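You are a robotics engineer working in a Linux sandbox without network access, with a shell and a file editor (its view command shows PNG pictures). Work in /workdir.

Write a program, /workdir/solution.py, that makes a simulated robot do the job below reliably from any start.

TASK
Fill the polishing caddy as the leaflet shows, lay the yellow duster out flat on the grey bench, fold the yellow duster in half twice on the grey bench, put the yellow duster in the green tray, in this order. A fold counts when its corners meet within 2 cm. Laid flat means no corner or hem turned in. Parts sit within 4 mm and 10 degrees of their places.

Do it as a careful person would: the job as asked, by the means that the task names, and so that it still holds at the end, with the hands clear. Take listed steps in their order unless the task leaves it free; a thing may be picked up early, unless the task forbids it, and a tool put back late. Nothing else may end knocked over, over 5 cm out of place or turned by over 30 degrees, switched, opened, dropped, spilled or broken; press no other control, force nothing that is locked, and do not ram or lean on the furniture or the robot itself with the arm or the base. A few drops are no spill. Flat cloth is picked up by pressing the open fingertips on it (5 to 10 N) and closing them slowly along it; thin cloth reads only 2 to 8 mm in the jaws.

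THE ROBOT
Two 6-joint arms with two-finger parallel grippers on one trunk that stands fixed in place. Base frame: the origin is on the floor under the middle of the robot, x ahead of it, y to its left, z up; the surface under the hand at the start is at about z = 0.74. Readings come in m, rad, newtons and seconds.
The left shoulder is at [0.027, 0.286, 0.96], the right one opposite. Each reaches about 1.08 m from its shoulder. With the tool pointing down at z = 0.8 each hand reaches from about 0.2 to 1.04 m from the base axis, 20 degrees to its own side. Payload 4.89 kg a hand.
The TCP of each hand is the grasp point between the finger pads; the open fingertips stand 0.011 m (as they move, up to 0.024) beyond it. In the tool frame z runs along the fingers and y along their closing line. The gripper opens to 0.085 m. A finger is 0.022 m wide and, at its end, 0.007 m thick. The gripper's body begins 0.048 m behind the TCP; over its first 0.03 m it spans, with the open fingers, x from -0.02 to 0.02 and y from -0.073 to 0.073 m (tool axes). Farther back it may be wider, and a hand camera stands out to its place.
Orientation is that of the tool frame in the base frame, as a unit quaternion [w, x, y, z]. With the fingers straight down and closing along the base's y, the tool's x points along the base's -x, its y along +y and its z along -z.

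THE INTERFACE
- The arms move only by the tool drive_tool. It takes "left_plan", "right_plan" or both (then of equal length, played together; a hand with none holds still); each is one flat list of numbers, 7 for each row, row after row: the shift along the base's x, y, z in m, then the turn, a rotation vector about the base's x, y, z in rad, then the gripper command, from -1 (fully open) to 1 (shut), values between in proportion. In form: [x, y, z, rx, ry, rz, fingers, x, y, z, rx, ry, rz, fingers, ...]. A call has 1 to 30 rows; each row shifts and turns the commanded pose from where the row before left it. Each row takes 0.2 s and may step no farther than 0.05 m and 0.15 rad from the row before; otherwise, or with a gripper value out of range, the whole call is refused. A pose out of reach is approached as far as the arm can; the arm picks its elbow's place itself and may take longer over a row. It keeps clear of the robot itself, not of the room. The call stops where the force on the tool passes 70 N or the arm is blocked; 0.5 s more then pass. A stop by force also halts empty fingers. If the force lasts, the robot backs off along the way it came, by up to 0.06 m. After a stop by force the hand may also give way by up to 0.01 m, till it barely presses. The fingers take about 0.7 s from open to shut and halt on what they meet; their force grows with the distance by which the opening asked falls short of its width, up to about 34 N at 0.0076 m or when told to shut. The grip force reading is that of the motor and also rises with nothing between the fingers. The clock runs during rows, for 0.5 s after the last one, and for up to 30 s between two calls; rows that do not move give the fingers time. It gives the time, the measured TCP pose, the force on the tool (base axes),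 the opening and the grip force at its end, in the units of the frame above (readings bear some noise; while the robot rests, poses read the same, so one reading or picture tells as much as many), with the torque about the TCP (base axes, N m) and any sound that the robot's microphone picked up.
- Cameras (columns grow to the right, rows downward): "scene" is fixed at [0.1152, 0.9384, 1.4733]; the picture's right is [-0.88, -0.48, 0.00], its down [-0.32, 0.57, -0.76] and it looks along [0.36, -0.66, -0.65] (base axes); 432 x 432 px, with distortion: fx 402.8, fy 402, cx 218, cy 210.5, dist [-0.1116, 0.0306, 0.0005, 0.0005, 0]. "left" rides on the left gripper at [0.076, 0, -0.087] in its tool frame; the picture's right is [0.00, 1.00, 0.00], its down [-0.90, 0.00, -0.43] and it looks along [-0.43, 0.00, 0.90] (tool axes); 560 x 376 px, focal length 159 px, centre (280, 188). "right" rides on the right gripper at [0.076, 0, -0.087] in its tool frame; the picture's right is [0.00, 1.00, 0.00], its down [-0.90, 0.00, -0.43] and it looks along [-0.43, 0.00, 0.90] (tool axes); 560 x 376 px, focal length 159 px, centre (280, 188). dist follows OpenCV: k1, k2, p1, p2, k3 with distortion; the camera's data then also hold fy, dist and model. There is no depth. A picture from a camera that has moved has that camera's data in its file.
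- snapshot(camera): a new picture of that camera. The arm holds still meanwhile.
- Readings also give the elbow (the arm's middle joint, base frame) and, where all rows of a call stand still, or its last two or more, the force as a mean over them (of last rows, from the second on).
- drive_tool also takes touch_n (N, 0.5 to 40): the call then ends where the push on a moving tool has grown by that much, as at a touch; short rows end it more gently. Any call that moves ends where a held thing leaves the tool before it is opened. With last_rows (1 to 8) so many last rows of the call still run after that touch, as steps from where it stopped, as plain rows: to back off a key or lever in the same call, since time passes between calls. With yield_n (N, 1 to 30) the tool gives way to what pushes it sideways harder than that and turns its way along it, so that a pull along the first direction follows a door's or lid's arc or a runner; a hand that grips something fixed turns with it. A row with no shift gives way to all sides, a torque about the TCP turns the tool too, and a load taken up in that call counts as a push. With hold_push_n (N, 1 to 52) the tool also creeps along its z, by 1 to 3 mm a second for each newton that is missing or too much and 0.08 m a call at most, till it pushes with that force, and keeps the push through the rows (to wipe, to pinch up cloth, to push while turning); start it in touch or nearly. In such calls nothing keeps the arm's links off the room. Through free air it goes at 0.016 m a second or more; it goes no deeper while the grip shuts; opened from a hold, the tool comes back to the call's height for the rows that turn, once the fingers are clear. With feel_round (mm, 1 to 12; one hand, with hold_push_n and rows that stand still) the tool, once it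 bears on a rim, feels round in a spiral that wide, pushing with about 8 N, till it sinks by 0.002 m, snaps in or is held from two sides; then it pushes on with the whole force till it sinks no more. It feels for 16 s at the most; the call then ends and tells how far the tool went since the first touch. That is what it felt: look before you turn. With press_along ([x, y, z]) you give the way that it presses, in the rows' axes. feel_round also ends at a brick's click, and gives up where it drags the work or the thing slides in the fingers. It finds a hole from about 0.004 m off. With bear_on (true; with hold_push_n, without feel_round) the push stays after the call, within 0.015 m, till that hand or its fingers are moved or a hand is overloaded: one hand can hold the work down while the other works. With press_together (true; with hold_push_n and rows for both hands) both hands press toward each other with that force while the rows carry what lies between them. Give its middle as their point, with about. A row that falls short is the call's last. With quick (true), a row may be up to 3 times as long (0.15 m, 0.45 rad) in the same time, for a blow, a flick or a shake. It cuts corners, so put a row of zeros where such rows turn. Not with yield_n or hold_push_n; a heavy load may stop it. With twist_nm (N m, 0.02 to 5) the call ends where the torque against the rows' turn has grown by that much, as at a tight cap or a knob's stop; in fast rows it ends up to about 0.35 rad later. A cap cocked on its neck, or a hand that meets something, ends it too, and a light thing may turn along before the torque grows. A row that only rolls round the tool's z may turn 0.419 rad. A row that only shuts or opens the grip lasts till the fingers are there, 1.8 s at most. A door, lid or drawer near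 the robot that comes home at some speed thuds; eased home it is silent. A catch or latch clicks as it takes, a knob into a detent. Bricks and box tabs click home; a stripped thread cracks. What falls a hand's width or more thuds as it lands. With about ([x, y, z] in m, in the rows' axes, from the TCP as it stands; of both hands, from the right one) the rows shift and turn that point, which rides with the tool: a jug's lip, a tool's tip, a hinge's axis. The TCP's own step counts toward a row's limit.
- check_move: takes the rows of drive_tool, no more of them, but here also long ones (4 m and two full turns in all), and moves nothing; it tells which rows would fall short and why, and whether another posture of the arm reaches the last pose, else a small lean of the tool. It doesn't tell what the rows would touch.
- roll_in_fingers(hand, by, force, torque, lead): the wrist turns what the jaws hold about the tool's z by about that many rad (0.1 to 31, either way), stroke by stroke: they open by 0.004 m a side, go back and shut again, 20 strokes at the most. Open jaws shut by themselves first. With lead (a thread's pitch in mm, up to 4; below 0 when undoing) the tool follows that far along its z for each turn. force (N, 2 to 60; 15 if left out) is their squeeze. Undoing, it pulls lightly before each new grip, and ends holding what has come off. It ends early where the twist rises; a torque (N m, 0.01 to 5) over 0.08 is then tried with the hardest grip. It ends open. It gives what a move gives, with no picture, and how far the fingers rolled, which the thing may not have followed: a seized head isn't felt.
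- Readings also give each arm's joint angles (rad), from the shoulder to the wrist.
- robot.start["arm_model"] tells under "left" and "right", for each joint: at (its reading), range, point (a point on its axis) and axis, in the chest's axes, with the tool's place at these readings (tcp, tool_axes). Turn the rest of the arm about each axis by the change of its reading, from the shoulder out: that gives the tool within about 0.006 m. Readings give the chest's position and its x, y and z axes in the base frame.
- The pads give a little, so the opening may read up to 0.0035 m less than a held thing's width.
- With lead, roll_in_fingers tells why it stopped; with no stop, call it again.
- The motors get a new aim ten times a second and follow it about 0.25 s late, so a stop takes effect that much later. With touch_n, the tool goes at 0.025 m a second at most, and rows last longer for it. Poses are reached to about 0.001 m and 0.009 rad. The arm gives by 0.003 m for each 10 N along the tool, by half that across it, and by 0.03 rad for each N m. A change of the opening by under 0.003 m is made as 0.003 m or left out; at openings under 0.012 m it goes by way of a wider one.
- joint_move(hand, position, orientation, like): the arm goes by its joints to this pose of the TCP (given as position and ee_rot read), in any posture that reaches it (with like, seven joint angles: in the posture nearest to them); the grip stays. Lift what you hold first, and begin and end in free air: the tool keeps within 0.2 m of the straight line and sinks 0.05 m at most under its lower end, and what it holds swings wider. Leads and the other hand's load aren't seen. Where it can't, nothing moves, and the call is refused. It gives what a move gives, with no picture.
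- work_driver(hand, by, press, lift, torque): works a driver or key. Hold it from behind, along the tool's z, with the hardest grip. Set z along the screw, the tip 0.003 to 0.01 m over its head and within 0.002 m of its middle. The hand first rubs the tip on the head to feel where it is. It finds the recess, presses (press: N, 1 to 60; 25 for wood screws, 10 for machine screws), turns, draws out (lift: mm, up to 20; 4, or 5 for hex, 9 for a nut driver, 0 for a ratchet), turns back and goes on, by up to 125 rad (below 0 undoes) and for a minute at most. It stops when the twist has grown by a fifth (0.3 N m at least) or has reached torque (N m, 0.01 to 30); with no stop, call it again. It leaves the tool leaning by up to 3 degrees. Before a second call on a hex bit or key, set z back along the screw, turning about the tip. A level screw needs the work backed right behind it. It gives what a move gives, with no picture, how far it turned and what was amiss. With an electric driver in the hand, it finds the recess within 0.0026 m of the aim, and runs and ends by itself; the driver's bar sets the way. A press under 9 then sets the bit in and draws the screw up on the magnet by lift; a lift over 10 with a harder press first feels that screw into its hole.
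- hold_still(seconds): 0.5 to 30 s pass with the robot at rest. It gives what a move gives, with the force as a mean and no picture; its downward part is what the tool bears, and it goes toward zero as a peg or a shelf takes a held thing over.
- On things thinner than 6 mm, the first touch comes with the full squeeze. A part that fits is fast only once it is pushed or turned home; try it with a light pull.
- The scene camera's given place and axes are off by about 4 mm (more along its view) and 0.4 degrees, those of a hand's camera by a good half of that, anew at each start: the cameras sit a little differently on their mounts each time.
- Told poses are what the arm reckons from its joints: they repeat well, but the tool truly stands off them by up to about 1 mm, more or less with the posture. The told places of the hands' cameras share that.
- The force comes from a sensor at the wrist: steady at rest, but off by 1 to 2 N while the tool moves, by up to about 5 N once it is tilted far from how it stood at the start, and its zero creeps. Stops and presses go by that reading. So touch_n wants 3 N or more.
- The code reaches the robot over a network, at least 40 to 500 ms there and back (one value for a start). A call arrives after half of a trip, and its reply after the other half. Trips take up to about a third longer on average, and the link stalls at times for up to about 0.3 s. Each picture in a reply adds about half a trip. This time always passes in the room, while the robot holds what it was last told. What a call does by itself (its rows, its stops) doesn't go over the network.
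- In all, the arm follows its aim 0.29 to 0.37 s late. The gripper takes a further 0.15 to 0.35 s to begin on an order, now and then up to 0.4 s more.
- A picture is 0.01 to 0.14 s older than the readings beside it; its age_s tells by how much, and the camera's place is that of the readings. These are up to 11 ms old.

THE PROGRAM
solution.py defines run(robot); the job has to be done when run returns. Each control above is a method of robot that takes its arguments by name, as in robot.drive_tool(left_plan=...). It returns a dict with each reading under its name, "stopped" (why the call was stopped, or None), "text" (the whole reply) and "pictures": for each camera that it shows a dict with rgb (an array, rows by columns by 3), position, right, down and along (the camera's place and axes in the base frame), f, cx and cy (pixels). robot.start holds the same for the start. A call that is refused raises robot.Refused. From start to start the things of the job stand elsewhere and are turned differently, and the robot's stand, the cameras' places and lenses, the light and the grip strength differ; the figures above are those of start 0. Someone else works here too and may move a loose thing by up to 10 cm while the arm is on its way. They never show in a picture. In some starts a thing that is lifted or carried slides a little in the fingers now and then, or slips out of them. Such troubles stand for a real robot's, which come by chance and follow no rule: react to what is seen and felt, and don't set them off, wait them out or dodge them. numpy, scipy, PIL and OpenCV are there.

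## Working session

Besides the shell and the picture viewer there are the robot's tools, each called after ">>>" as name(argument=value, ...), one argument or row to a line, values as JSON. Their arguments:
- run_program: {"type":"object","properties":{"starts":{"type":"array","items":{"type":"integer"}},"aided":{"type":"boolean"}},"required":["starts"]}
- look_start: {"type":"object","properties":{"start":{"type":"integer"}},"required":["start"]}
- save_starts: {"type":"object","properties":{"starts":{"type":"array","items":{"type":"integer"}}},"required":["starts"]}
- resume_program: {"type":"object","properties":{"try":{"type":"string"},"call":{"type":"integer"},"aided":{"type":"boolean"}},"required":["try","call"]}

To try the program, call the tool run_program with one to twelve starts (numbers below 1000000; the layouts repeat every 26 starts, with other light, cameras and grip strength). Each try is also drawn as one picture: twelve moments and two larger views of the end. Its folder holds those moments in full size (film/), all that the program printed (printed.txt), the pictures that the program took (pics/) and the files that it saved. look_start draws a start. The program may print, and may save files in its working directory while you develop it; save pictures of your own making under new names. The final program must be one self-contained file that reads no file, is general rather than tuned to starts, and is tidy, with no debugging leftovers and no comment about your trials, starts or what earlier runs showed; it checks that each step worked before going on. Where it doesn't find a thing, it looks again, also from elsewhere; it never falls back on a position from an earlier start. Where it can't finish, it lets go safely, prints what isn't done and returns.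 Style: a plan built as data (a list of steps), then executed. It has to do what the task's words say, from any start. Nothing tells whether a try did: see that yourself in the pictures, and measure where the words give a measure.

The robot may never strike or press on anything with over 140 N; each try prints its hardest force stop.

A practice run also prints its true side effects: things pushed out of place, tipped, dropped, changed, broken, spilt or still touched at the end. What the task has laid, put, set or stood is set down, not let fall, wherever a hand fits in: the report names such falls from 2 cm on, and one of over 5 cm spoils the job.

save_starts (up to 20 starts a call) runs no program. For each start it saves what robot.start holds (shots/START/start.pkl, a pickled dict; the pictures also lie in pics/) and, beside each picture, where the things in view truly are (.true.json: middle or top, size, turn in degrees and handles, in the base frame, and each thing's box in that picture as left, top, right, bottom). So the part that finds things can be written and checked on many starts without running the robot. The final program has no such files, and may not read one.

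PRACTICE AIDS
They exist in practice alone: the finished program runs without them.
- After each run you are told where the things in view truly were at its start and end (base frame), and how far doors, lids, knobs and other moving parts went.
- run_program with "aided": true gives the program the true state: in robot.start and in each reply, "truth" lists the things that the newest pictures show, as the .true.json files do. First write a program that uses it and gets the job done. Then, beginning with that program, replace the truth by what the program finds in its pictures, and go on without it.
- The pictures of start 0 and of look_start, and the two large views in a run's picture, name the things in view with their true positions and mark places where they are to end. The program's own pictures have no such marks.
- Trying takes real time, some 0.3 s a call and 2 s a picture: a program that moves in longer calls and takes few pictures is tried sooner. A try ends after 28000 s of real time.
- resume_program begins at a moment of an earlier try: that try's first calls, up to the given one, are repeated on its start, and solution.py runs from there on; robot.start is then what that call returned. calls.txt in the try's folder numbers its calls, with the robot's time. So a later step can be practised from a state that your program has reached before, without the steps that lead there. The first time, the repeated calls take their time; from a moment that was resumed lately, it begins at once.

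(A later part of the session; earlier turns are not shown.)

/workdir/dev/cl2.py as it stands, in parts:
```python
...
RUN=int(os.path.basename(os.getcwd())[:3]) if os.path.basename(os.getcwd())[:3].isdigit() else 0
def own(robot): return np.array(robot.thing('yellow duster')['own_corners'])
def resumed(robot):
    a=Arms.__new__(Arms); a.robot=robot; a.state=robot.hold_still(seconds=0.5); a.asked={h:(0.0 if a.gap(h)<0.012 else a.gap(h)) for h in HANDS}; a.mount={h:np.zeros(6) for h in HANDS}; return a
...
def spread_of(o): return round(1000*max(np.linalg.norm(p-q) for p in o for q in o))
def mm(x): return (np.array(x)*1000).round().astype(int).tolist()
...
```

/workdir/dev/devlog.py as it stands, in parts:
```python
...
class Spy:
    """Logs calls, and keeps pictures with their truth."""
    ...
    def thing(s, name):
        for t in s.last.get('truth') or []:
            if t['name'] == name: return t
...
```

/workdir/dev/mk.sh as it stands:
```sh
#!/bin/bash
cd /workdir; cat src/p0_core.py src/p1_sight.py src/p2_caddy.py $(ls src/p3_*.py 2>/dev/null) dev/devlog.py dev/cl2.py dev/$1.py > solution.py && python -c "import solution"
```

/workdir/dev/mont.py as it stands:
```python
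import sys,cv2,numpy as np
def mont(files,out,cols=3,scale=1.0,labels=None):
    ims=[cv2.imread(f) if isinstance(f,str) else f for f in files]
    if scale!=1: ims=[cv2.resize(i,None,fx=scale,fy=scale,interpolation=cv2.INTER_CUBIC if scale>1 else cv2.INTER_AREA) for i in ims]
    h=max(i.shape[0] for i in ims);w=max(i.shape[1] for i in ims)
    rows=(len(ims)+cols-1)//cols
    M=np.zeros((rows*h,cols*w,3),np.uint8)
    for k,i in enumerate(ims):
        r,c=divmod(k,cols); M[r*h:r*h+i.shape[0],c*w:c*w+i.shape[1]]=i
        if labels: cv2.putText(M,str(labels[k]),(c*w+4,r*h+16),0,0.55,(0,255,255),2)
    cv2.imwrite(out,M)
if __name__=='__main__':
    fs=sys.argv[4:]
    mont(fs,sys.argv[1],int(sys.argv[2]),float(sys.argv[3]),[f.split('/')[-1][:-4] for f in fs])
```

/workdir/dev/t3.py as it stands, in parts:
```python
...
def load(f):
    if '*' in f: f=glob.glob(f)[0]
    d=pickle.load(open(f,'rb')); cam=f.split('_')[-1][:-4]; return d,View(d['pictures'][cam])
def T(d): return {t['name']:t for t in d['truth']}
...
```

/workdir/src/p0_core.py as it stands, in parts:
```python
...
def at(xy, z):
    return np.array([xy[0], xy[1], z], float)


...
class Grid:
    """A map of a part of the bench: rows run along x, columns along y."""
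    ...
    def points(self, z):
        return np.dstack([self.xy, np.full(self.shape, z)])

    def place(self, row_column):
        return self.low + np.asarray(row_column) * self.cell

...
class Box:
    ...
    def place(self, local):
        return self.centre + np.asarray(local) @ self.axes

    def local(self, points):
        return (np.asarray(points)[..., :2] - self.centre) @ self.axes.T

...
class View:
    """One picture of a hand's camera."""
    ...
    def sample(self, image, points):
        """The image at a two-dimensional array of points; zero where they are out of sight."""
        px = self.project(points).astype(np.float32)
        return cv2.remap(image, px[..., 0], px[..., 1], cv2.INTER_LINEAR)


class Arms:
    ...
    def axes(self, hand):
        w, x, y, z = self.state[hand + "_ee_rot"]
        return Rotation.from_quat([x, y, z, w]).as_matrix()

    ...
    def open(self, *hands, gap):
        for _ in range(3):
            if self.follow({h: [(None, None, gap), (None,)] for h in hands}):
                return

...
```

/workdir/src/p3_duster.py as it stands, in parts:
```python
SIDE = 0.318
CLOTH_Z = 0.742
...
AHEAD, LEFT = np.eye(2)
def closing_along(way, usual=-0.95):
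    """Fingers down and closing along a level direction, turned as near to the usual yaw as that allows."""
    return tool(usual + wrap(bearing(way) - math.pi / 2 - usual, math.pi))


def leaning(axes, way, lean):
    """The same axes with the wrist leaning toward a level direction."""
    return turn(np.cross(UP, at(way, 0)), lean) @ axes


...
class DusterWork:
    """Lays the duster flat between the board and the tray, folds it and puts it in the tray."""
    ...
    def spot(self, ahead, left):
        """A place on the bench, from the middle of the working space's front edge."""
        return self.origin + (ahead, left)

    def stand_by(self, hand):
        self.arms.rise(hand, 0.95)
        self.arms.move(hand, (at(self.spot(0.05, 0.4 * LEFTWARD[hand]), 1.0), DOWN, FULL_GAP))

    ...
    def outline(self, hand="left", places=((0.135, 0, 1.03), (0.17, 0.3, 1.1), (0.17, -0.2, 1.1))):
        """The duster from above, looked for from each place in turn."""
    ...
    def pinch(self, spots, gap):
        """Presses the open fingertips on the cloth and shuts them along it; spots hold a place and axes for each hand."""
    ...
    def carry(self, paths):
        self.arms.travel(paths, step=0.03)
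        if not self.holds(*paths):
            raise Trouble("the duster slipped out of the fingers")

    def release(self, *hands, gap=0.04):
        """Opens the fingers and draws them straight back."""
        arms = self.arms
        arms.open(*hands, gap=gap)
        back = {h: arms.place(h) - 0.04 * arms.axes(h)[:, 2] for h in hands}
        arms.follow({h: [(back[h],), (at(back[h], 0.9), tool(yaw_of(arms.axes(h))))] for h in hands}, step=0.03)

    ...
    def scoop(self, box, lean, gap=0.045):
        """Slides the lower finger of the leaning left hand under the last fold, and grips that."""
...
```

```bash
cd /workdir; grep -h "^ *= " runs/041_*/log.txt | cut -c1-200; grep -n "fold_again" -A22 runs/041_start1/log.txt | cut -c1-260 | head -70
```

```text
   = flat 1.0 0.747 [311, 314, 317, 317, 444, 446] [[-159, -158, 0], [-159, 156, 0], [158, 156, 0], [158, -155, 0]]
   = fold_once 0.51 0.752 [3, 3, 314, 314, 316, 316] [[0, -158, -1], [-2, 157, -1], [1, 157, 0], [1, -156, 1]]
   = fold_again 0.26 0.766 [4, 4, 5, 15, 15, 18] [[2, -4, 0], [-3, -2, -1], [5, 11, -1], [-2, -5, 1]]
   = put_in_tray 0.25 0.772 [4, 4, 4, 6, 6, 7] [[2, -1, 0], [-4, 0, -1], [2, 3, -2], [-1, -1, 2]]
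   = return_tray 0.25 0.772 [3, 5, 5, 6, 6, 6] [[1, -2, 0], [-4, 1, -1], [2, 3, -2], [-1, -1, 2]]
   = flat 1.0 0.747 [313, 316, 317, 318, 447, 447] [[-146, 169, 0], [-170, -146, 0], [147, -167, 0], [169, 145, 0]]
   = fold_once 0.53 0.757 [2, 4, 315, 315, 318, 318] [[-2, 158, -1], [2, -157, -1], [3, -160, 1], [-2, 158, 1]]
   = fold_again 0.27 0.759 [5, 5, 8, 9, 10, 11] [[-4, -2, -1], [1, -3, 0], [5, -2, 2], [-2, 6, -1]]
   = put_in_tray 0.27 0.76 [2, 4, 5, 5, 8, 9] [[-3, -1, 0], [2, 0, 0], [5, 1, 2], [-3, 0, -2]]
   = return_tray 0.27 0.76 [2, 4, 5, 5, 9, 10] [[-3, -2, 0], [1, 1, 0], [5, 2, 2], [-4, -1, -2]]
   = flat 1.0 0.747 [308, 316, 316, 317, 443, 446] [[160, 153, -1], [-157, 159, -1], [-160, -157, -1], [156, -155, 5]]
   = fold_once 0.52 0.75 [4, 7, 314, 316, 316, 318] [[1, 157, -2], [-2, 159, -2], [0, -159, -2], [0, -157, 5]]
   = fold_again 0.27 0.77 [8, 26, 28, 37, 40, 64] [[20, 29, 0], [-19, -22, -2], [1, -3, -2], [-3, -3, 5]]
   = put_in_tray 0.28 0.767 [11, 21, 23, 28, 30, 48] [[16, 16, -2], [-14, -22, -2], [1, 1, -4], [-2, 4, 6]]
   = return_tray 0.28 0.767 [11, 21, 23, 28, 30, 48] [[16, 16, -2], [-14, -22, -2], [1, 1, -4], [-2, 4, 6]]
   = flat 1.0 0.749 [310, 314, 315, 316, 440, 448] [[-158, -160, 1], [158, -152, -1], [157, 158, -1], [-158, 154, -1]]
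   = fold_once 0.51 0.75 [5, 5, 310, 314, 315, 319] [[0, -160, -1], [1, -155, 0], [-1, 159, 2], [-2, 155, 0]]
   = fold_again 0.26 0.766 [5, 7, 9, 9, 12, 15] [[3, -4, -2], [-7, -1, 4], [5, 5, -2], [0, 0, -2]]
   = put_in_tray 0.26 0.772 [2, 3, 4, 6, 8, 8] [[3, -2, 0], [-3, 2, 4], [2, -1, -2], [-1, -1, -1]]
   = return_tray 0.26 0.772 [2, 3, 5, 6, 8, 8] [[3, -2, 0], [-3, 2, 4], [2, -1, -2], [-1, 0, -1]]
   = flat 1.0 0.746 [311, 313, 317, 318, 445, 445] [[-161, -154, 0], [-157, 159, 0], [160, 154, 0], [157, -157, 0]]
   = fold_once 0.51 0.749 [2, 3, 313, 315, 315, 317] [[-3, -158, -1], [1, 159, -1], [3, 157, 0], [-2, -156, 0]]
   = fold_again 0.26 0.765 [8, 8, 9, 10, 13, 16] [[5, -3, 0], [-3, -1, -2], [0, 9, -2], [-3, -6, 4]]
   = put_in_tray 0.26 0.772 [4, 5, 6, 6, 7, 7] [[4, 0, 1], [-3, -1, -1], [-1, 2, -2], [-1, -2, 4]]
   = return_tray 0.25 0.772 [4, 5, 6, 7, 7, 7] [[4, -1, 1], [-3, -1, -1], [-1, 3, -2], [-1, -2, 4]]
   = flat 1.0 0.749 [307, 310, 315, 316, 436, 447] [[-157, 160, -1], [-159, -150, -1], [156, -159, 1], [159, 148, -1]]
   = fold_once 0.51 0.751 [5, 7, 307, 311, 314, 318] [[0, 160, -1], [-1, -154, 0], [0, -158, 2], [1, 153, 0]]
   = fold_again 0.26 0.761 [4, 4, 7, 19, 21, 21] [[-1, -4, -2], [-1, -6, 1], [0, -5, 5], [2, 15, -2]]
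   = put_in_tray 0.26 0.761 [3, 5, 7, 9, 10, 10] [[0, -4, -2], [-1, -3, 1], [1, 0, 4], [-1, 6, -3]]
   = return_tray 0.26 0.761 [3, 5, 7, 9, 10, 10] [[0, -4, -2], [-1, -3, 1], [1, 0, 4], [-1, 6, -3]]
   = flat 1.0 0.749 [311, 313, 313, 318, 438, 449] [[157, -160, 4], [159, 153, -1], [-159, 159, -4], [-156, -152, 2]]
   = fold_once 0.51 0.753 [7, 12, 311, 313, 316, 318] [[-2, -158, 8], [5, 155, 0], [3, 160, -4], [-4, -156, -4]]
   = fold_again 0.24 0.771 [16, 31, 33, 59, 82, 89] [[30, -10, 7], [-52, 22, -5], [5, 7, -5], [18, -20, 2]]
   = put_in_tray 0.27 0.773 [18, 37, 50, 68, 76, 82] [[25, 8, 10], [-47, 27, -3], [6, -36, -3], [15, 0, -3]]
   = return_tray 0.27 0.773 [18, 36, 50, 68, 76, 82] [[25, 11, 9], [-49, 22, -3], [10, -35, -3], [16, 1, -3]]
247:   > fold_again
248-   > outline
249-#145 t=317.9 real=1137 drive_tool {'left_plan': 1} left:p=[0.6556, 0.1992, 1.0299] F=[0.2, 0.3, -0.3] gap=0.085 gf=0.0
250-#146 t= real=1139 snapshot {'camera': 'left'}  snap037 open=0.51 top=0.752 own=[[0.66, 0.04, 0.741], [0.658, 0.356, 0.741], [0.661, 0.356, 0.742], [0.661, 0.042, 0.743]]
251-   > outline_in
252-   < outline_in box [0.5836, 0.1994] 0.0 [0.1616, 0.32] share 0.492 gaps [6, 5, 3, 8] hem False
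253-   < outline box [0.5836, 0.1994] 0.0 [0.1616, 0.32] share 0.492 gaps [6, 5, 3, 8] hem False
254-   > pinch
255-#147 t=320.6 real=1141 drive_tool {'left_plan': 7} left:p=[0.5884, 0.1976, 0.7674] F=[0.0, 0.4, 0.0] gap=0.085 gf=0.0
256-#148 t=322.4 real=1148 drive_tool {'left_plan': 1, 'touch_n': 4} left:p=[0.5885, 0.1979, 0.7526] F=[-0.3, 0.3, 1.8] gap=0.085 gf=0.8 STOP stopped in row 1 (left hand): the force on the tool changed by as much as was asked; the commanded pose now li
257-#149 t=328.1 real=1183 drive_tool {'left_plan': 10, 'hold_push_n': 7} left:p=[0.589, 0.1982, 0.7658] F=[-1.3, 1.5, 9.3] gap=0.0035 gf=29.7
258-#150 t=330.3 real=1197 drive_tool {'left_plan': 7} left:p=[0.5886, 0.198, 0.7763] F=[0.5, -0.1, -0.4] gap=0.0035 gf=29.8
259-   < pinch True 0.0035 0.085
260-#151 t=336.2 real=1246 drive_tool {'left_plan': 25} left:p=[0.584, 0.2794, 0.7731] F=[0.8, 2.8, 0.9] gap=0.0035 gf=30.0
261-#152 t=337.9 real=1256 drive_tool {'left_plan': 2} left:p=[0.5839, 0.2793, 0.7732] F=[0.5, 3.0, 1.3] gap=0.0215 gf=0.0
262-#153 t=340.2 real=1263 drive_tool {'left_plan': 7} left:p=[0.5839, 0.302, 0.9004] F=[0.8, 0.3, -0.6] gap=0.0215 gf=0.0
263-#154 t=341.3 real=1265 drive_tool {'right_plan': 1} right:p=[0.4944, -0.201, 1.0001] F=[0.3, -0.3, -1.0] gap=0.085 gf=0.0
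264-   > outline
265-#155 t=342.5 real=1266 drive_tool {'left_plan': 2} left:p=[0.5839, 0.3022, 0.9499] F=[-0.1, 0.0, -0.6] gap=0.0215 gf=0.1
266-#156 t=344.2 real=1268 drive_tool {'left_plan': 4} left:p=[0.6552, 0.1987, 1.0301] F=[0.1, 0.5, -0.3] gap=0.0846 gf=0.0
267-#157 t= real=1270 snapshot {'camera': 'left'}  snap038 open=0.26 top=0.766 own=[[0.658, 0.138, 0.742], [0.653, 0.14, 0.741], [0.661, 0.153, 0.741], [0.654, 0.137, 0.743]]
268-   > outline_in
269-   < outline_in box [0.5806, 0.2169] -0.0 [0.16, 0.1617] share 0.242 gaps [11, 13, 4, 6] hem False
--
271:   = fold_again 0.26 0.766 [4, 4, 5, 15, 15, 18] [[2, -4, 0], [-3, -2, -1], [5, 11, -1], [-2, -5, 1]]
272-   > put_in_tray
273-   > find_tray
274-#158 t=346.9 real=1273 drive_tool {'left_plan': 6} left:p=[0.7161, 0.4743, 1.05] F=[0.5, -0.1, -0.5] gap=0.0846 gf=0.0
275-#159 t= real=1274 snapshot {'camera': 'left'}  snap039 open=0.26 top=0.766 own=[[0.658, 0.138, 0.742], [0.653, 0.14, 0.741], [0.661, 0.153, 0.741], [0.654, 0.137, 0.743]]
276-#160 t=348.8 real=1276 drive_tool {'left_plan': 3} left:p=[0.6713, 0.552, 1.0002] F=[0.4, -0.2, -0.5] gap=0.0846 gf=0.0
277-#161 t= real=1278 snapshot {'camera': 'left'}  snap040 open=0.26 top=0.766 own=[[0.658, 0.138, 0.742], [0.653, 0.14, 0.741], [0.661, 0.153, 0.741], [0.654, 0.137, 0.743]]
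278-   < find_tray [0.5949, 0.5518] 0.0 true ([0.594, 0.551, 0.751], 0.0)
279-   > outline
280-#162 t=351.8 real=1280 drive_tool {'left_plan': 8} left:p=[0.6545, 0.1982, 1.029] F=[-0.2, 0.3, -0.3] gap=0.0846 gf=0.0
281-#163 t= real=1281 snapshot {'camera': 'left'}  snap041 open=0.26 top=0.766 own=[[0.658, 0.138, 0.742], [0.653, 0.14, 0.741], [0.661, 0.153, 0.741], [0.654, 0.137, 0.743]]
282-   > outline_in
283-   < outline_in box [0.5806, 0.2174] -0.009 [0.1611, 0.1609] share 0.242 gaps [12, 14, 3, 6] hem False
284-   < outline box [0.5806, 0.2174] -0.009 [0.1611, 0.1609] share 0.242 gaps [12, 14, 3, 6] hem False
285-   > scoop
286-#164 t=354.6 real=1284 drive_tool {'left_plan': 8} left:p=[0.5874, 0.2983, 0.7854] F=[0.3, 3.3, 1.3] gap=0.0449 gf=0.0
287-#165 t=356.3 real=1286 drive_tool {'left_plan': 1, 'touch_n': 3} left:p=[0.5864, 0.2979, 0.7737] F=[0.5, 1.9, 2.4] gap=0.0449 gf=0.0 STOP stopped in row 1 (left hand): the force on the tool changed by as much as was asked; the commanded pose now li
288-#166 t=357.8 real=1292 drive_tool {'left_plan': 3} left:p=[0.586, 0.2699, 0.7737] F=[0.3, 3.1, 1.1] gap=0.0452 gf=0.1
289-#167 t=359.9 real=1306 drive_tool {'left_plan': 2} left:p=[0.5862, 0.2699, 0.7739] F=[0.3, 3.1, 1.6] gap=0.0035 gf=29.9
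290-#168 t=362.2 real=1318 drive_tool {'left_plan': 7} left:p=[0.5861, 0.2699, 0.7879] F=[1.0, 3.0, 0.5] gap=0.0035 gf=29.2
291-   < scoop True
292-#169 t=366.3 real=1352 drive_tool {'left_plan': 16} left:p=[0.6029, 0.6248, 0.7769] F=[0.4, 2.6, 1.7] gap=0.0035 gf=29.7
293-#170 t=368.0 real=1361 drive_tool {'left_plan': 2} left:p=[0.6029, 0.6248, 0.7769] F=[0.6, 2.6, 1.4] gap=0.0215 gf=0.1
```

```bash
cd /workdir; cat > dev/exp22.py <<'EOF'
def rel(robot,a,tag,hand='left'):
    robot.snapshot(camera=hand); o=own(robot); t=robot.thing('yellow duster')
    print(tag,'spread',spread_of(o),mm(o-(a.place(hand) if tag=='hover' else o.mean(0))),'top',t['top_z'],'gap',a.gap(hand)); return o
VARS=[(0.066,0.016),(0.066,-0.016),(0.074,0.016),(0.074,-0.016)]
def run(robot):
    robot=Spy(robot); a=resumed(robot); d=DusterWork(a,None); h='left'
    d.origin=np.array([0.445,0.097 if 'start11' in os.getcwd() else 0.2])
    gap,dx=VARS[(RUN-51)%len(VARS)]; print(gap,dx)
    d.stand_by('right')
    box=d.outline().box; o0=own(robot); xy=box.place((dx,-0.0015)); s=d.spot(0.135+dx,-0.165); axes=closing_along(box.axes[1])
    d.pinch({h:(xy,axes)},gap)
    robot.snapshot(camera=h); print('pinched',mm(own(robot)-o0),a.gap(h))
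    touch = CLOTH_Z + SIDE / 2 + 0.02 - 0.27 * gap
    def P(run,z,lean): return (at(s+LEFT*run,z),leaning(closing_along(LEFT),LEFT,lean))
    d.carry({h:[(at(xy,0.86),),(at((xy+s)/2,touch+0.02),)]+[P(0,touch+0.018,0.2)]*4}); o=rel(robot,a,'hover')
    if np.ptp(o[:,0])>0.03: return
    d.carry({h:[P(*q) for q in [(0.05, touch - 0.024, 0.2), (0.12, touch - 0.034, 0.3), (0.22, 0.785, 0.6), (0.24, 0.773, 0.6)]]})
    d.release(h,gap=0.022); b=d.outline().box; o=rel(robot,a,'end'); print(mm(b.size),mm(b.centre-d.origin))
    if spread_of(o)>40: return
    print(d.scoop(b,0.6)); p=a.place(h)
    d.carry({h:[(p+at(b.axes[1]*0.012,0.01),),(p+at(b.axes[1]*0.03,-0.012),)]})
    d.release(h,gap=0.022); b=d.outline().box; o=rel(robot,a,'tidy'); print(mm(b.size),mm(b.centre-d.origin))
EOF
bash dev/mk.sh exp22
```

```text
(no output)
```

>>> resume_program(
  try="041_start11",
  call=210,
  aided=true,
)

```text
start 11: the program ran to its end; ended at 503 s after 30 calls; force stops 0; side effects: none; picture: runs/051_start11/film.png
truly, at the start (base frame, m): green wax tin middle [0.564, -0.113, 0.767], turned 115.0 degrees; steel wool roll middle [0.527, -0.213, 0.773], turned -90.0 degrees; red touch-up pot middle [0.505, -0.281, 0.769], turned 140.0 degrees; cream touch-up pot middle [0.5, -0.404, 0.756], turned -1.0 degrees; blue polish bottle middle [0.635, -0.171, 0.797], turned -71.0 degrees; orange oil bottle middle [0.572, -0.361, 0.795], turned 58.0 degrees; round dusting brush middle [0.61, -0.31, 0.801], turned -90.0 degrees; yellow duster middle [0.645, 0.101, 0.762], its own corners [[0.706, 0.128, 0.744], [0.728, 0.044, 0.742], [0.65, 0.128, 0.789], [0.571, 0.176, 0.746]], 20% lying open; grey bench top [0.845, 0.1, 0.74], turned -90.0 degrees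; duster tray top [0.655, 0.464, 0.744], turned -92.0 degrees; caddy board middle [0.655, -0.23, 0.751], turned -90.0 degrees; polishing caddy middle [0.74, -0.23, 0.761], turned -90.0 degrees
truly, at the end (base frame, m): green wax tin middle [0.564, -0.113, 0.767], turned 115.0 degrees; steel wool roll middle [0.527, -0.213, 0.773], turned -90.0 degrees; red touch-up pot middle [0.505, -0.281, 0.769], turned 140.0 degrees; cream touch-up pot middle [0.5, -0.404, 0.756], turned -1.0 degrees; blue polish bottle middle [0.635, -0.171, 0.797], turned -71.0 degrees; orange oil bottle middle [0.572, -0.361, 0.795], turned 58.0 degrees; round dusting brush middle [0.61, -0.31, 0.801], turned -90.0 degrees; yellow duster middle [0.587, 0.119, 0.746], its own corners [[0.667, 0.059, 0.743], [0.649, 0.032, 0.741], [0.66, 0.034, 0.742], [0.663, 0.053, 0.75]], 26% lying open; grey bench top [0.845, 0.1, 0.74], turned -90.0 degrees; duster tray top [0.655, 0.464, 0.744], turned -92.0 degrees; caddy board middle [0.655, -0.23, 0.751], turned -90.0 degrees; polishing caddy middle [0.74, -0.23, 0.761], turned -90.0 degrees; caddy leaflet middle [0.986, 0.111, 0.873], turned -104.0 degrees
0.066 0.016
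pinched [[9, -35, 0], [4, -23, 0], [1, 24, 0], [3, 36, -2]] 0.0029
hover spread 34 [[62, 7, -150], [59, -10, -168], [59, -16, -168], [59, -27, -147]] top 0.925 gap 0.0029
end spread 33 [[6, 16, -1], [-11, -12, -3], [1, -12, -3], [3, 7, 8]] top 0.778 gap 0.0851
[159, 175] [138, 7]
True
tidy spread 33 [[7, 14, -1], [-11, -12, -3], [0, -10, -2], [3, 8, 6]] top 0.774 gap 0.0851
[160, 176] [137, 25]
```

>>> resume_program(
  try="041_start11",
  call=210,
  aided=true,
)

```text
start 11: the program ran to its end; ended at 472 s after 11 calls; force stops 0; side effects: duster is still touched; picture: runs/052_start11/film.png
truly, at the start (base frame, m): green wax tin middle [0.564, -0.113, 0.767], turned 115.0 degrees; steel wool roll middle [0.527, -0.213, 0.773], turned -90.0 degrees; red touch-up pot middle [0.505, -0.281, 0.769], turned 140.0 degrees; cream touch-up pot middle [0.5, -0.404, 0.756], turned -1.0 degrees; blue polish bottle middle [0.635, -0.171, 0.797], turned -71.0 degrees; orange oil bottle middle [0.572, -0.361, 0.795], turned 58.0 degrees; round dusting brush middle [0.61, -0.31, 0.801], turned -90.0 degrees; yellow duster middle [0.645, 0.101, 0.762], its own corners [[0.706, 0.128, 0.744], [0.728, 0.044, 0.742], [0.65, 0.128, 0.789], [0.571, 0.176, 0.746]], 20% lying open; grey bench top [0.845, 0.1, 0.74], turned -90.0 degrees; duster tray top [0.655, 0.464, 0.744], turned -92.0 degrees; caddy board middle [0.655, -0.23, 0.751], turned -90.0 degrees; polishing caddy middle [0.74, -0.23, 0.761], turned -90.0 degrees
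truly, at the end (base frame, m): green wax tin middle [0.564, -0.113, 0.767], turned 115.0 degrees; steel wool roll middle [0.527, -0.213, 0.773], turned -90.0 degrees; red touch-up pot middle [0.505, -0.281, 0.769], turned 140.0 degrees; cream touch-up pot middle [0.5, -0.404, 0.756], turned -1.0 degrees; blue polish bottle middle [0.635, -0.171, 0.797], turned -71.0 degrees; orange oil bottle middle [0.572, -0.361, 0.795], turned 58.0 degrees; round dusting brush middle [0.61, -0.31, 0.801], turned -90.0 degrees; yellow duster middle [0.571, -0.07, 0.838], its own corners [[0.622, -0.034, 0.758], [0.584, -0.051, 0.741], [0.633, -0.076, 0.757], [0.637, -0.083, 0.764]], 9% lying open; grey bench top [0.845, 0.1, 0.74], turned -90.0 degrees; duster tray top [0.655, 0.464, 0.744], turned -92.0 degrees; caddy board middle [0.655, -0.23, 0.751], turned -90.0 degrees; polishing caddy middle [0.74, -0.23, 0.761], turned -90.0 degrees
0.066 -0.016
pinched [[-17, -21, 2], [-15, -16, 0], [-9, 28, 0], [-9, 28, -1]] 0.0048
hover spread 67 [[59, 34, -163], [21, 18, -180], [70, -9, -164], [74, -16, -157]] top 0.918 gap 0.0048
```

>>> resume_program(
  try="041_start11",
  call=210,
  aided=true,
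)

```text
start 11: the program ran to its end; ended at 503 s after 30 calls; force stops 0; side effects: none; picture: runs/053_start11/film.png
truly, at the start (base frame, m): green wax tin middle [0.564, -0.113, 0.767], turned 115.0 degrees; steel wool roll middle [0.527, -0.213, 0.773], turned -90.0 degrees; red touch-up pot middle [0.505, -0.281, 0.769], turned 140.0 degrees; cream touch-up pot middle [0.5, -0.404, 0.756], turned -1.0 degrees; blue polish bottle middle [0.635, -0.171, 0.797], turned -71.0 degrees; orange oil bottle middle [0.572, -0.361, 0.795], turned 58.0 degrees; round dusting brush middle [0.61, -0.31, 0.801], turned -90.0 degrees; yellow duster middle [0.645, 0.101, 0.762], its own corners [[0.706, 0.128, 0.744], [0.728, 0.044, 0.742], [0.65, 0.128, 0.789], [0.571, 0.176, 0.746]], 20% lying open; grey bench top [0.845, 0.1, 0.74], turned -90.0 degrees; duster tray top [0.655, 0.464, 0.744], turned -92.0 degrees; caddy board middle [0.655, -0.23, 0.751], turned -90.0 degrees; polishing caddy middle [0.74, -0.23, 0.761], turned -90.0 degrees
truly, at the end (base frame, m): green wax tin middle [0.564, -0.113, 0.767], turned 115.0 degrees; steel wool roll middle [0.527, -0.213, 0.773], turned -90.0 degrees; red touch-up pot middle [0.505, -0.281, 0.769], turned 140.0 degrees; cream touch-up pot middle [0.5, -0.404, 0.756], turned -1.0 degrees; blue polish bottle middle [0.635, -0.171, 0.797], turned -71.0 degrees; orange oil bottle middle [0.572, -0.361, 0.795], turned 58.0 degrees; round dusting brush middle [0.61, -0.31, 0.801], turned -90.0 degrees; yellow duster middle [0.587, 0.118, 0.745], its own corners [[0.671, 0.062, 0.744], [0.649, 0.032, 0.741], [0.66, 0.034, 0.742], [0.663, 0.055, 0.751]], 28% lying open; grey bench top [0.845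, 0.1, 0.74], turned -90.0 degrees; duster tray top [0.655, 0.464, 0.744], turned -92.0 degrees; caddy board middle [0.655, -0.23, 0.751], turned -90.0 degrees; polishing caddy middle [0.74, -0.23, 0.761], turned -90.0 degrees; caddy leaflet middle [0.986, 0.111, 0.873], turned -104.0 degrees
0.074 0.016
pinched [[10, -36, 0], [4, -23, 0], [1, 23, 0], [0, 34, -1]] 0.0029
hover spread 30 [[64, 8, -150], [58, -11, -168], [57, -13, -170], [60, -20, -147]] top 0.925 gap 0.0029
end spread 38 [[9, 19, -1], [-12, -13, -3], [1, -13, -3], [3, 8, 8]] top 0.777 gap 0.0851
[161, 175] [140, 5]
True
tidy spread 37 [[10, 16, 0], [-12, -14, -3], [-1, -12, -2], [2, 9, 7]] top 0.774 gap 0.0847
[162, 176] [138, 23]
```

>>> resume_program(
  try="041_start11",
  call=210,
  aided=true,
)

```text
start 11: the program ran to its end; ended at 473 s after 11 calls; force stops 0; side effects: duster is still touched; picture: runs/054_start11/film.png
truly, at the start (base frame, m): green wax tin middle [0.564, -0.113, 0.767], turned 115.0 degrees; steel wool roll middle [0.527, -0.213, 0.773], turned -90.0 degrees; red touch-up pot middle [0.505, -0.281, 0.769], turned 140.0 degrees; cream touch-up pot middle [0.5, -0.404, 0.756], turned -1.0 degrees; blue polish bottle middle [0.635, -0.171, 0.797], turned -71.0 degrees; orange oil bottle middle [0.572, -0.361, 0.795], turned 58.0 degrees; round dusting brush middle [0.61, -0.31, 0.801], turned -90.0 degrees; yellow duster middle [0.645, 0.101, 0.762], its own corners [[0.706, 0.128, 0.744], [0.728, 0.044, 0.742], [0.65, 0.128, 0.789], [0.571, 0.176, 0.746]], 20% lying open; grey bench top [0.845, 0.1, 0.74], turned -90.0 degrees; duster tray top [0.655, 0.464, 0.744], turned -92.0 degrees; caddy board middle [0.655, -0.23, 0.751],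 turned -90.0 degrees; polishing caddy middle [0.74, -0.23, 0.761], turned -90.0 degrees
truly, at the end (base frame, m): green wax tin middle [0.564, -0.113, 0.767], turned 115.0 degrees; steel wool roll middle [0.527, -0.213, 0.773], turned -90.0 degrees; red touch-up pot middle [0.505, -0.281, 0.769], turned 140.0 degrees; cream touch-up pot middle [0.5, -0.404, 0.756], turned -1.0 degrees; blue polish bottle middle [0.635, -0.171, 0.797], turned -71.0 degrees; orange oil bottle middle [0.572, -0.361, 0.795], turned 58.0 degrees; round dusting brush middle [0.61, -0.31, 0.801], turned -90.0 degrees; yellow duster middle [0.572, -0.071, 0.837], its own corners [[0.615, -0.03, 0.756], [0.593, -0.049, 0.741], [0.629, -0.066, 0.755], [0.634, -0.074, 0.761]], 9% lying open; grey bench top [0.845, 0.1, 0.74], turned -90.0 degrees; duster tray top [0.655, 0.464, 0.744], turned -92.0 degrees; caddy board middle [0.655, -0.23, 0.751], turned -90.0 degrees; polishing caddy middle [0.74, -0.23, 0.761], turned -90.0 degrees
0.074 -0.016
pinched [[-16, -18, 1], [-15, -16, 0], [-13, 27, 0], [-12, 27, -2]] 0.0048
hover spread 53 [[51, 38, -163], [29, 19, -178], [65, 1, -164], [70, -7, -158]] top 0.918 gap 0.0048
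```

```bash
cd /workdir; cat > dev/exp23.py <<'EOF'
def rel(robot,a,tag,hand='left'):
    robot.snapshot(camera='scene'); o=own(robot); t=robot.thing('yellow duster')
    print(tag,'spread',spread_of(o),mm(o-(a.place(hand) if tag!='end' else o.mean(0))),'top',t['top_z'],'gap',a.gap(hand)); return o
VARS=[[(0.13,0.83,0.3),(0.07,0.885,0.0),(0.0,0.9,-0.3),(-0.07,0.875,-0.6),(-0.125,0.825,-0.8),(-0.15,0.779,-0.8)],
      [(0.13,0.80,0.0),(0.08,0.82,-0.5),(0.0,0.83,-0.8),(-0.07,0.82,-0.8),(-0.125,0.80,-0.8),(-0.15,0.779,-0.8)]]
def run(robot):
    robot=Spy(robot); a=resumed(robot); d=DusterWork(a,None); h='left'
    d.origin=np.array([0.445,0.097 if 'start11' in os.getcwd() else 0.2])
    prof=VARS[(RUN-55)%len(VARS)]
    d.stand_by('right')
    box=d.outline().box; o0=own(robot); w=box.axes[1]
    print(d.scoop(box,0.6), mm(box.local(a.place(h)))); rel(robot,a,'scooped')
    for i,(y,z,lean) in enumerate(prof):
        d.carry({h:[(at(box.place((0.005,y)),z),leaning(closing_along(w),w,lean))]}); rel(robot,a,str(i))
    d.release(h,gap=0.022); b=d.outline().box; o=rel(robot,a,'end'); print(mm(b.size),mm(b.centre-d.origin))
EOF
bash dev/mk.sh exp23
```

```text
(no output)
```

>>> resume_program(
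  try="041_start11",
  call=210,
  aided=true,
)

```text
start 11: the program ran to its end; ended at 483 s after 28 calls; force stops 0; side effects: none; picture: runs/055_start11/film.png
truly, at the start (base frame, m): green wax tin middle [0.564, -0.113, 0.767], turned 115.0 degrees; steel wool roll middle [0.527, -0.213, 0.773], turned -90.0 degrees; red touch-up pot middle [0.505, -0.281, 0.769], turned 140.0 degrees; cream touch-up pot middle [0.5, -0.404, 0.756], turned -1.0 degrees; blue polish bottle middle [0.635, -0.171, 0.797], turned -71.0 degrees; orange oil bottle middle [0.572, -0.361, 0.795], turned 58.0 degrees; round dusting brush middle [0.61, -0.31, 0.801], turned -90.0 degrees; yellow duster middle [0.645, 0.101, 0.762], its own corners [[0.706, 0.128, 0.744], [0.728, 0.044, 0.742], [0.65, 0.128, 0.789], [0.571, 0.176, 0.746]], 20% lying open; grey bench top [0.845, 0.1, 0.74], turned -90.0 degrees; duster tray top [0.655, 0.464, 0.744], turned -92.0 degrees; caddy board middle [0.655, -0.23, 0.751], turned -90.0 degrees; polishing caddy middle [0.74, -0.23, 0.761], turned -90.0 degrees
truly, at the end (base frame, m): green wax tin middle [0.563, -0.139, 0.767], turned 112.0 degrees; steel wool roll middle [0.527, -0.213, 0.773], turned -90.0 degrees; red touch-up pot middle [0.505, -0.281, 0.769], turned 140.0 degrees; cream touch-up pot middle [0.5, -0.404, 0.756], turned -1.0 degrees; blue polish bottle middle [0.635, -0.171, 0.797], turned -71.0 degrees; orange oil bottle middle [0.572, -0.361, 0.795], turned 58.0 degrees; round dusting brush middle [0.61, -0.31, 0.801], turned -90.0 degrees; yellow duster middle [0.589, 0.016, 0.744], its own corners [[0.661, -0.073, 0.75], [0.665, -0.064, 0.754], [0.661, -0.046, 0.741], [0.663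, -0.044, 0.743]], 28% lying open; grey bench top [0.845, 0.1, 0.74], turned -90.0 degrees; duster tray top [0.655, 0.464, 0.744], turned -92.0 degrees; caddy board middle [0.655, -0.23, 0.751], turned -90.0 degrees; polishing caddy middle [0.74, -0.23, 0.761], turned -90.0 degrees; caddy leaflet middle [0.986, 0.111, 0.873], turned -104.0 degrees
True [5, 131]
scooped spread 312 [[61, 16, -34], [56, 18, -37], [76, -293, -46], [76, -291, -39]] top 0.785 gap 0.004
0 spread 306 [[59, 26, -32], [54, 26, -37], [76, -274, -90], [76, -272, -84]] top 0.828 gap 0.004
1 spread 279 [[57, 35, -22], [53, 37, -26], [76, -215, -143], [76, -213, -137]] top 0.882 gap 0.004
2 spread 226 [[67, 25, -25], [59, 36, -24], [75, -144, -160], [75, -142, -154]] top 0.901 gap 0.004
3 spread 155 [[71, 26, -19], [66, 35, -25], [75, -75, -134], [75, -73, -128]] top 0.877 gap 0.0035
4 spread 81 [[70, 31, -20], [68, 34, -23], [74, -19, -84], [74, -17, -77]] top 0.831 gap 0.0035
5 spread 48 [[72, 28, -10], [68, 35, -10], [71, 5, -47], [71, 6, -41]] top 0.804 gap 0.0035
end spread 30 [[-2, -16, 3], [2, -7, 7], [-2, 11, -6], [0, 13, -4]] top 0.761 gap 0.0851
[161, 172] [139, -84]
```

>>> resume_program(
  try="041_start11",
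  call=210,
  aided=true,
)

```text
start 11: the program ran to its end; ended at 483 s after 28 calls; force stops 0; side effects: none; picture: runs/056_start11/film.png
truly, at the start (base frame, m): green wax tin middle [0.564, -0.113, 0.767], turned 115.0 degrees; steel wool roll middle [0.527, -0.213, 0.773], turned -90.0 degrees; red touch-up pot middle [0.505, -0.281, 0.769], turned 140.0 degrees; cream touch-up pot middle [0.5, -0.404, 0.756], turned -1.0 degrees; blue polish bottle middle [0.635, -0.171, 0.797], turned -71.0 degrees; orange oil bottle middle [0.572, -0.361, 0.795], turned 58.0 degrees; round dusting brush middle [0.61, -0.31, 0.801], turned -90.0 degrees; yellow duster middle [0.645, 0.101, 0.762], its own corners [[0.706, 0.128, 0.744], [0.728, 0.044, 0.742], [0.65, 0.128, 0.789], [0.571, 0.176, 0.746]], 20% lying open; grey bench top [0.845, 0.1, 0.74], turned -90.0 degrees; duster tray top [0.655, 0.464, 0.744], turned -92.0 degrees; caddy board middle [0.655, -0.23, 0.751], turned -90.0 degrees; polishing caddy middle [0.74, -0.23, 0.761], turned -90.0 degrees
truly, at the end (base frame, m): green wax tin middle [0.564, -0.141, 0.767], turned 112.0 degrees; steel wool roll middle [0.527, -0.213, 0.773], turned -90.0 degrees; red touch-up pot middle [0.505, -0.281, 0.769], turned 140.0 degrees; cream touch-up pot middle [0.5, -0.404, 0.756], turned -1.0 degrees; blue polish bottle middle [0.635, -0.171, 0.797], turned -71.0 degrees; orange oil bottle middle [0.572, -0.361, 0.795], turned 58.0 degrees; round dusting brush middle [0.61, -0.31, 0.801], turned -90.0 degrees; yellow duster middle [0.589, 0.012, 0.745], its own corners [[0.666, -0.07, 0.75], [0.665, -0.062, 0.758], [0.662, -0.053, 0.741], [0.662, -0.052, 0.745]], 27%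 lying open; grey bench top [0.845, 0.1, 0.74], turned -90.0 degrees; duster tray top [0.655, 0.464, 0.744], turned -92.0 degrees; caddy board middle [0.655, -0.23, 0.751], turned -90.0 degrees; polishing caddy middle [0.74, -0.23, 0.761], turned -90.0 degrees; caddy leaflet middle [0.986, 0.111, 0.873], turned -104.0 degrees
True [5, 131]
scooped spread 311 [[61, 16, -36], [55, 17, -39], [75, -293, -47], [75, -291, -40]] top 0.783 gap 0.004
0 spread 314 [[65, 26, -26], [58, 30, -33], [77, -282, -59], [77, -278, -53]] top 0.795 gap 0.004
1 spread 285 [[64, 36, -13], [57, 44, -7], [76, -231, -79], [76, -228, -73]] top 0.823 gap 0.0035
2 spread 193 [[72, 22, -22], [70, 31, -25], [75, -151, -89], [75, -148, -83]] top 0.842 gap 0.0035
3 spread 126 [[72, 23, -18], [70, 31, -24], [75, -82, -79], [75, -79, -73]] top 0.83 gap 0.0035
4 spread 75 [[75, 17, -6], [70, 32, -12], [74, -26, -59], [74, -24, -52]] top 0.811 gap 0.0035
5 spread 55 [[74, 14, 1], [68, 34, -4], [71, -2, -46], [71, -1, -39]] top 0.802 gap 0.0035
end spread 20 [[2, -11, 1], [1, -3, 9], [-2, 6, -8], [-2, 7, -4]] top 0.763 gap 0.0851
[162, 168] [139, -88]
```

```bash
cd /workdir; cat dev/t3.py; ls runs/055_start11/pics | head -30
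```

```text
import sys,time,pickle,glob; sys.path.insert(0,'/workdir/dev')
exec(''.join(open('/workdir/src/'+f).read() for f in ('p0_core.py','p1_sight.py','p2_caddy.py','p3_duster.py')))
from mont import mont
def load(f):
    if '*' in f: f=glob.glob(f)[0]
    d=pickle.load(open(f,'rb')); cam=f.split('_')[-1][:-4]; return d,View(d['pictures'][cam])
def T(d): return {t['name']:t for t in d['truth']}
def bgr(v): return v.rgb[...,::-1].copy()
249_left.json
249_left.png
253_left.json
253_left.png
259_scene.json
259_scene.png
261_scene.json
261_scene.png
263_scene.json
263_scene.png
265_scene.json
265_scene.png
267_scene.json
267_scene.png
269_scene.json
269_scene.png
271_scene.json
271_scene.png
276_left.json
276_left.png
277_scene.json
277_scene.png
```

```bash
cd /workdir; cat > dev/v39.py <<'EOF'
exec(open('/workdir/dev/t3.py').read())
import sys
ims=[];lab=[]
for run in sys.argv[1:]:
    fs=sorted(glob.glob(f'runs/{run}/snap*'))
    for f in fs:
        d=pickle.load(open(f,'rb')); cam=f.split('_')[-1][:-4]; p=d['pictures'][cam]; im=np.asarray(p['rgb'])[...,::-1].copy()
        t=T(d)['yellow duster']; c=np.array(t['centre'])
        if cam=='scene':
            q=(c-p['position'])@np.array([p['right'],p['down'],p['along']]).T; u,v=(q[:2]/q[2]*p['f']+[p['cx'],p['cy']]).astype(int)
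            im=cv2.resize(cv2.getRectSubPix(im,(130,130),(float(u),float(v)-10)),(300,300),interpolation=cv2.INTER_CUBIC)
        else:
            v=View(p); g=Grid(c[:2]-0.18,c[:2]+0.18,0.36/299); im=v.sample(im,g.points(0.745))[::-1,::-1].copy()
        ims.append(im); lab.append(run[:3]+' '+f.split('snap')[1][:3])
mont(ims,'view/a.png',5,1,lab)
EOF
python dev/v39.py 055_start11 056_start11; grep drive_tool runs/055_start11/log.txt | cut -c1-200
```

```text
#2 t=457.4 real=2 drive_tool {'right_plan': 1} right:p=[0.495, -0.3031, 1.0007] F=[0.0, 1.1, 0.1] gap=0.0851 gf=0.1
#3 t=458.2 real=3 drive_tool {'left_plan': 1} left:p=[0.6566, 0.0969, 1.0301] F=[0.3, 0.0, 1.0] gap=0.0851 gf=0.1
#5 t=460.7 real=7 drive_tool {'left_plan': 8} left:p=[0.5838, 0.257, 0.7851] F=[0.2, 0.1, 0.7] gap=0.0451 gf=0.2
#6 t=462.2 real=9 drive_tool {'left_plan': 1, 'touch_n': 3} left:p=[0.584, 0.2572, 0.7734] F=[0.7, -0.3, 1.4] gap=0.0449 gf=0.1 STOP stopped in row 1 (left hand): the force on the tool changed by as m
#7 t=463.5 real=13 drive_tool {'left_plan': 3} left:p=[0.5841, 0.2296, 0.7735] F=[1.3, 0.7, 0.7] gap=0.0451 gf=0.1
#8 t=465.3 real=21 drive_tool {'left_plan': 2} left:p=[0.5841, 0.2298, 0.7735] F=[1.1, 0.8, 0.4] gap=0.004 gf=35.7
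#9 t=467.4 real=30 drive_tool {'left_plan': 7} left:p=[0.5843, 0.2296, 0.7874] F=[0.6, 0.3, -0.5] gap=0.004 gf=35.7
#11 t=468.8 real=39 drive_tool {'left_plan': 3} left:p=[0.5849, 0.2284, 0.8306] F=[0.3, 0.1, -0.2] gap=0.004 gf=35.9
#13 t=470.1 real=47 drive_tool {'left_plan': 3} left:p=[0.5846, 0.1689, 0.8843] F=[0.1, 0.3, 0.8] gap=0.004 gf=35.8
#15 t=471.4 real=56 drive_tool {'left_plan': 3} left:p=[0.586, 0.0978, 0.9006] F=[0.6, 0.1, 0.4] gap=0.004 gf=35.9
#17 t=473.0 real=66 drive_tool {'left_plan': 3} left:p=[0.5864, 0.0288, 0.8749] F=[0.6, -0.1, 1.4] gap=0.0035 gf=35.8
#19 t=474.3 real=76 drive_tool {'left_plan': 3} left:p=[0.5875, -0.0268, 0.8251] F=[0.1, -0.2, 1.2] gap=0.0035 gf=35.5
#21 t=475.5 real=83 drive_tool {'left_plan': 2} left:p=[0.5902, -0.0511, 0.7884] F=[0.8, 7.9, 26.8] gap=0.0035 gf=35.3
#23 t=478.1 real=97 drive_tool {'left_plan': 2} left:p=[0.5913, -0.0526, 0.7923] F=[0.6, 1.8, 10.7] gap=0.0209 gf=0.0
#24 t=480.3 real=104 drive_tool {'left_plan': 8} left:p=[0.5881, -0.0758, 0.885] F=[0.4, 0.1, 0.8] gap=0.0216 gf=0.2
#25 t=481.4 real=106 drive_tool {'left_plan': 2} left:p=[0.5879, -0.0757, 0.95] F=[0.7, 0.1, 0.7] gap=0.0216 gf=0.1
#26 t=483.0 real=108 drive_tool {'left_plan': 5} left:p=[0.6559, 0.0964, 1.0294] F=[0.0, -0.5, 0.5] gap=0.0851 gf=0.0
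```

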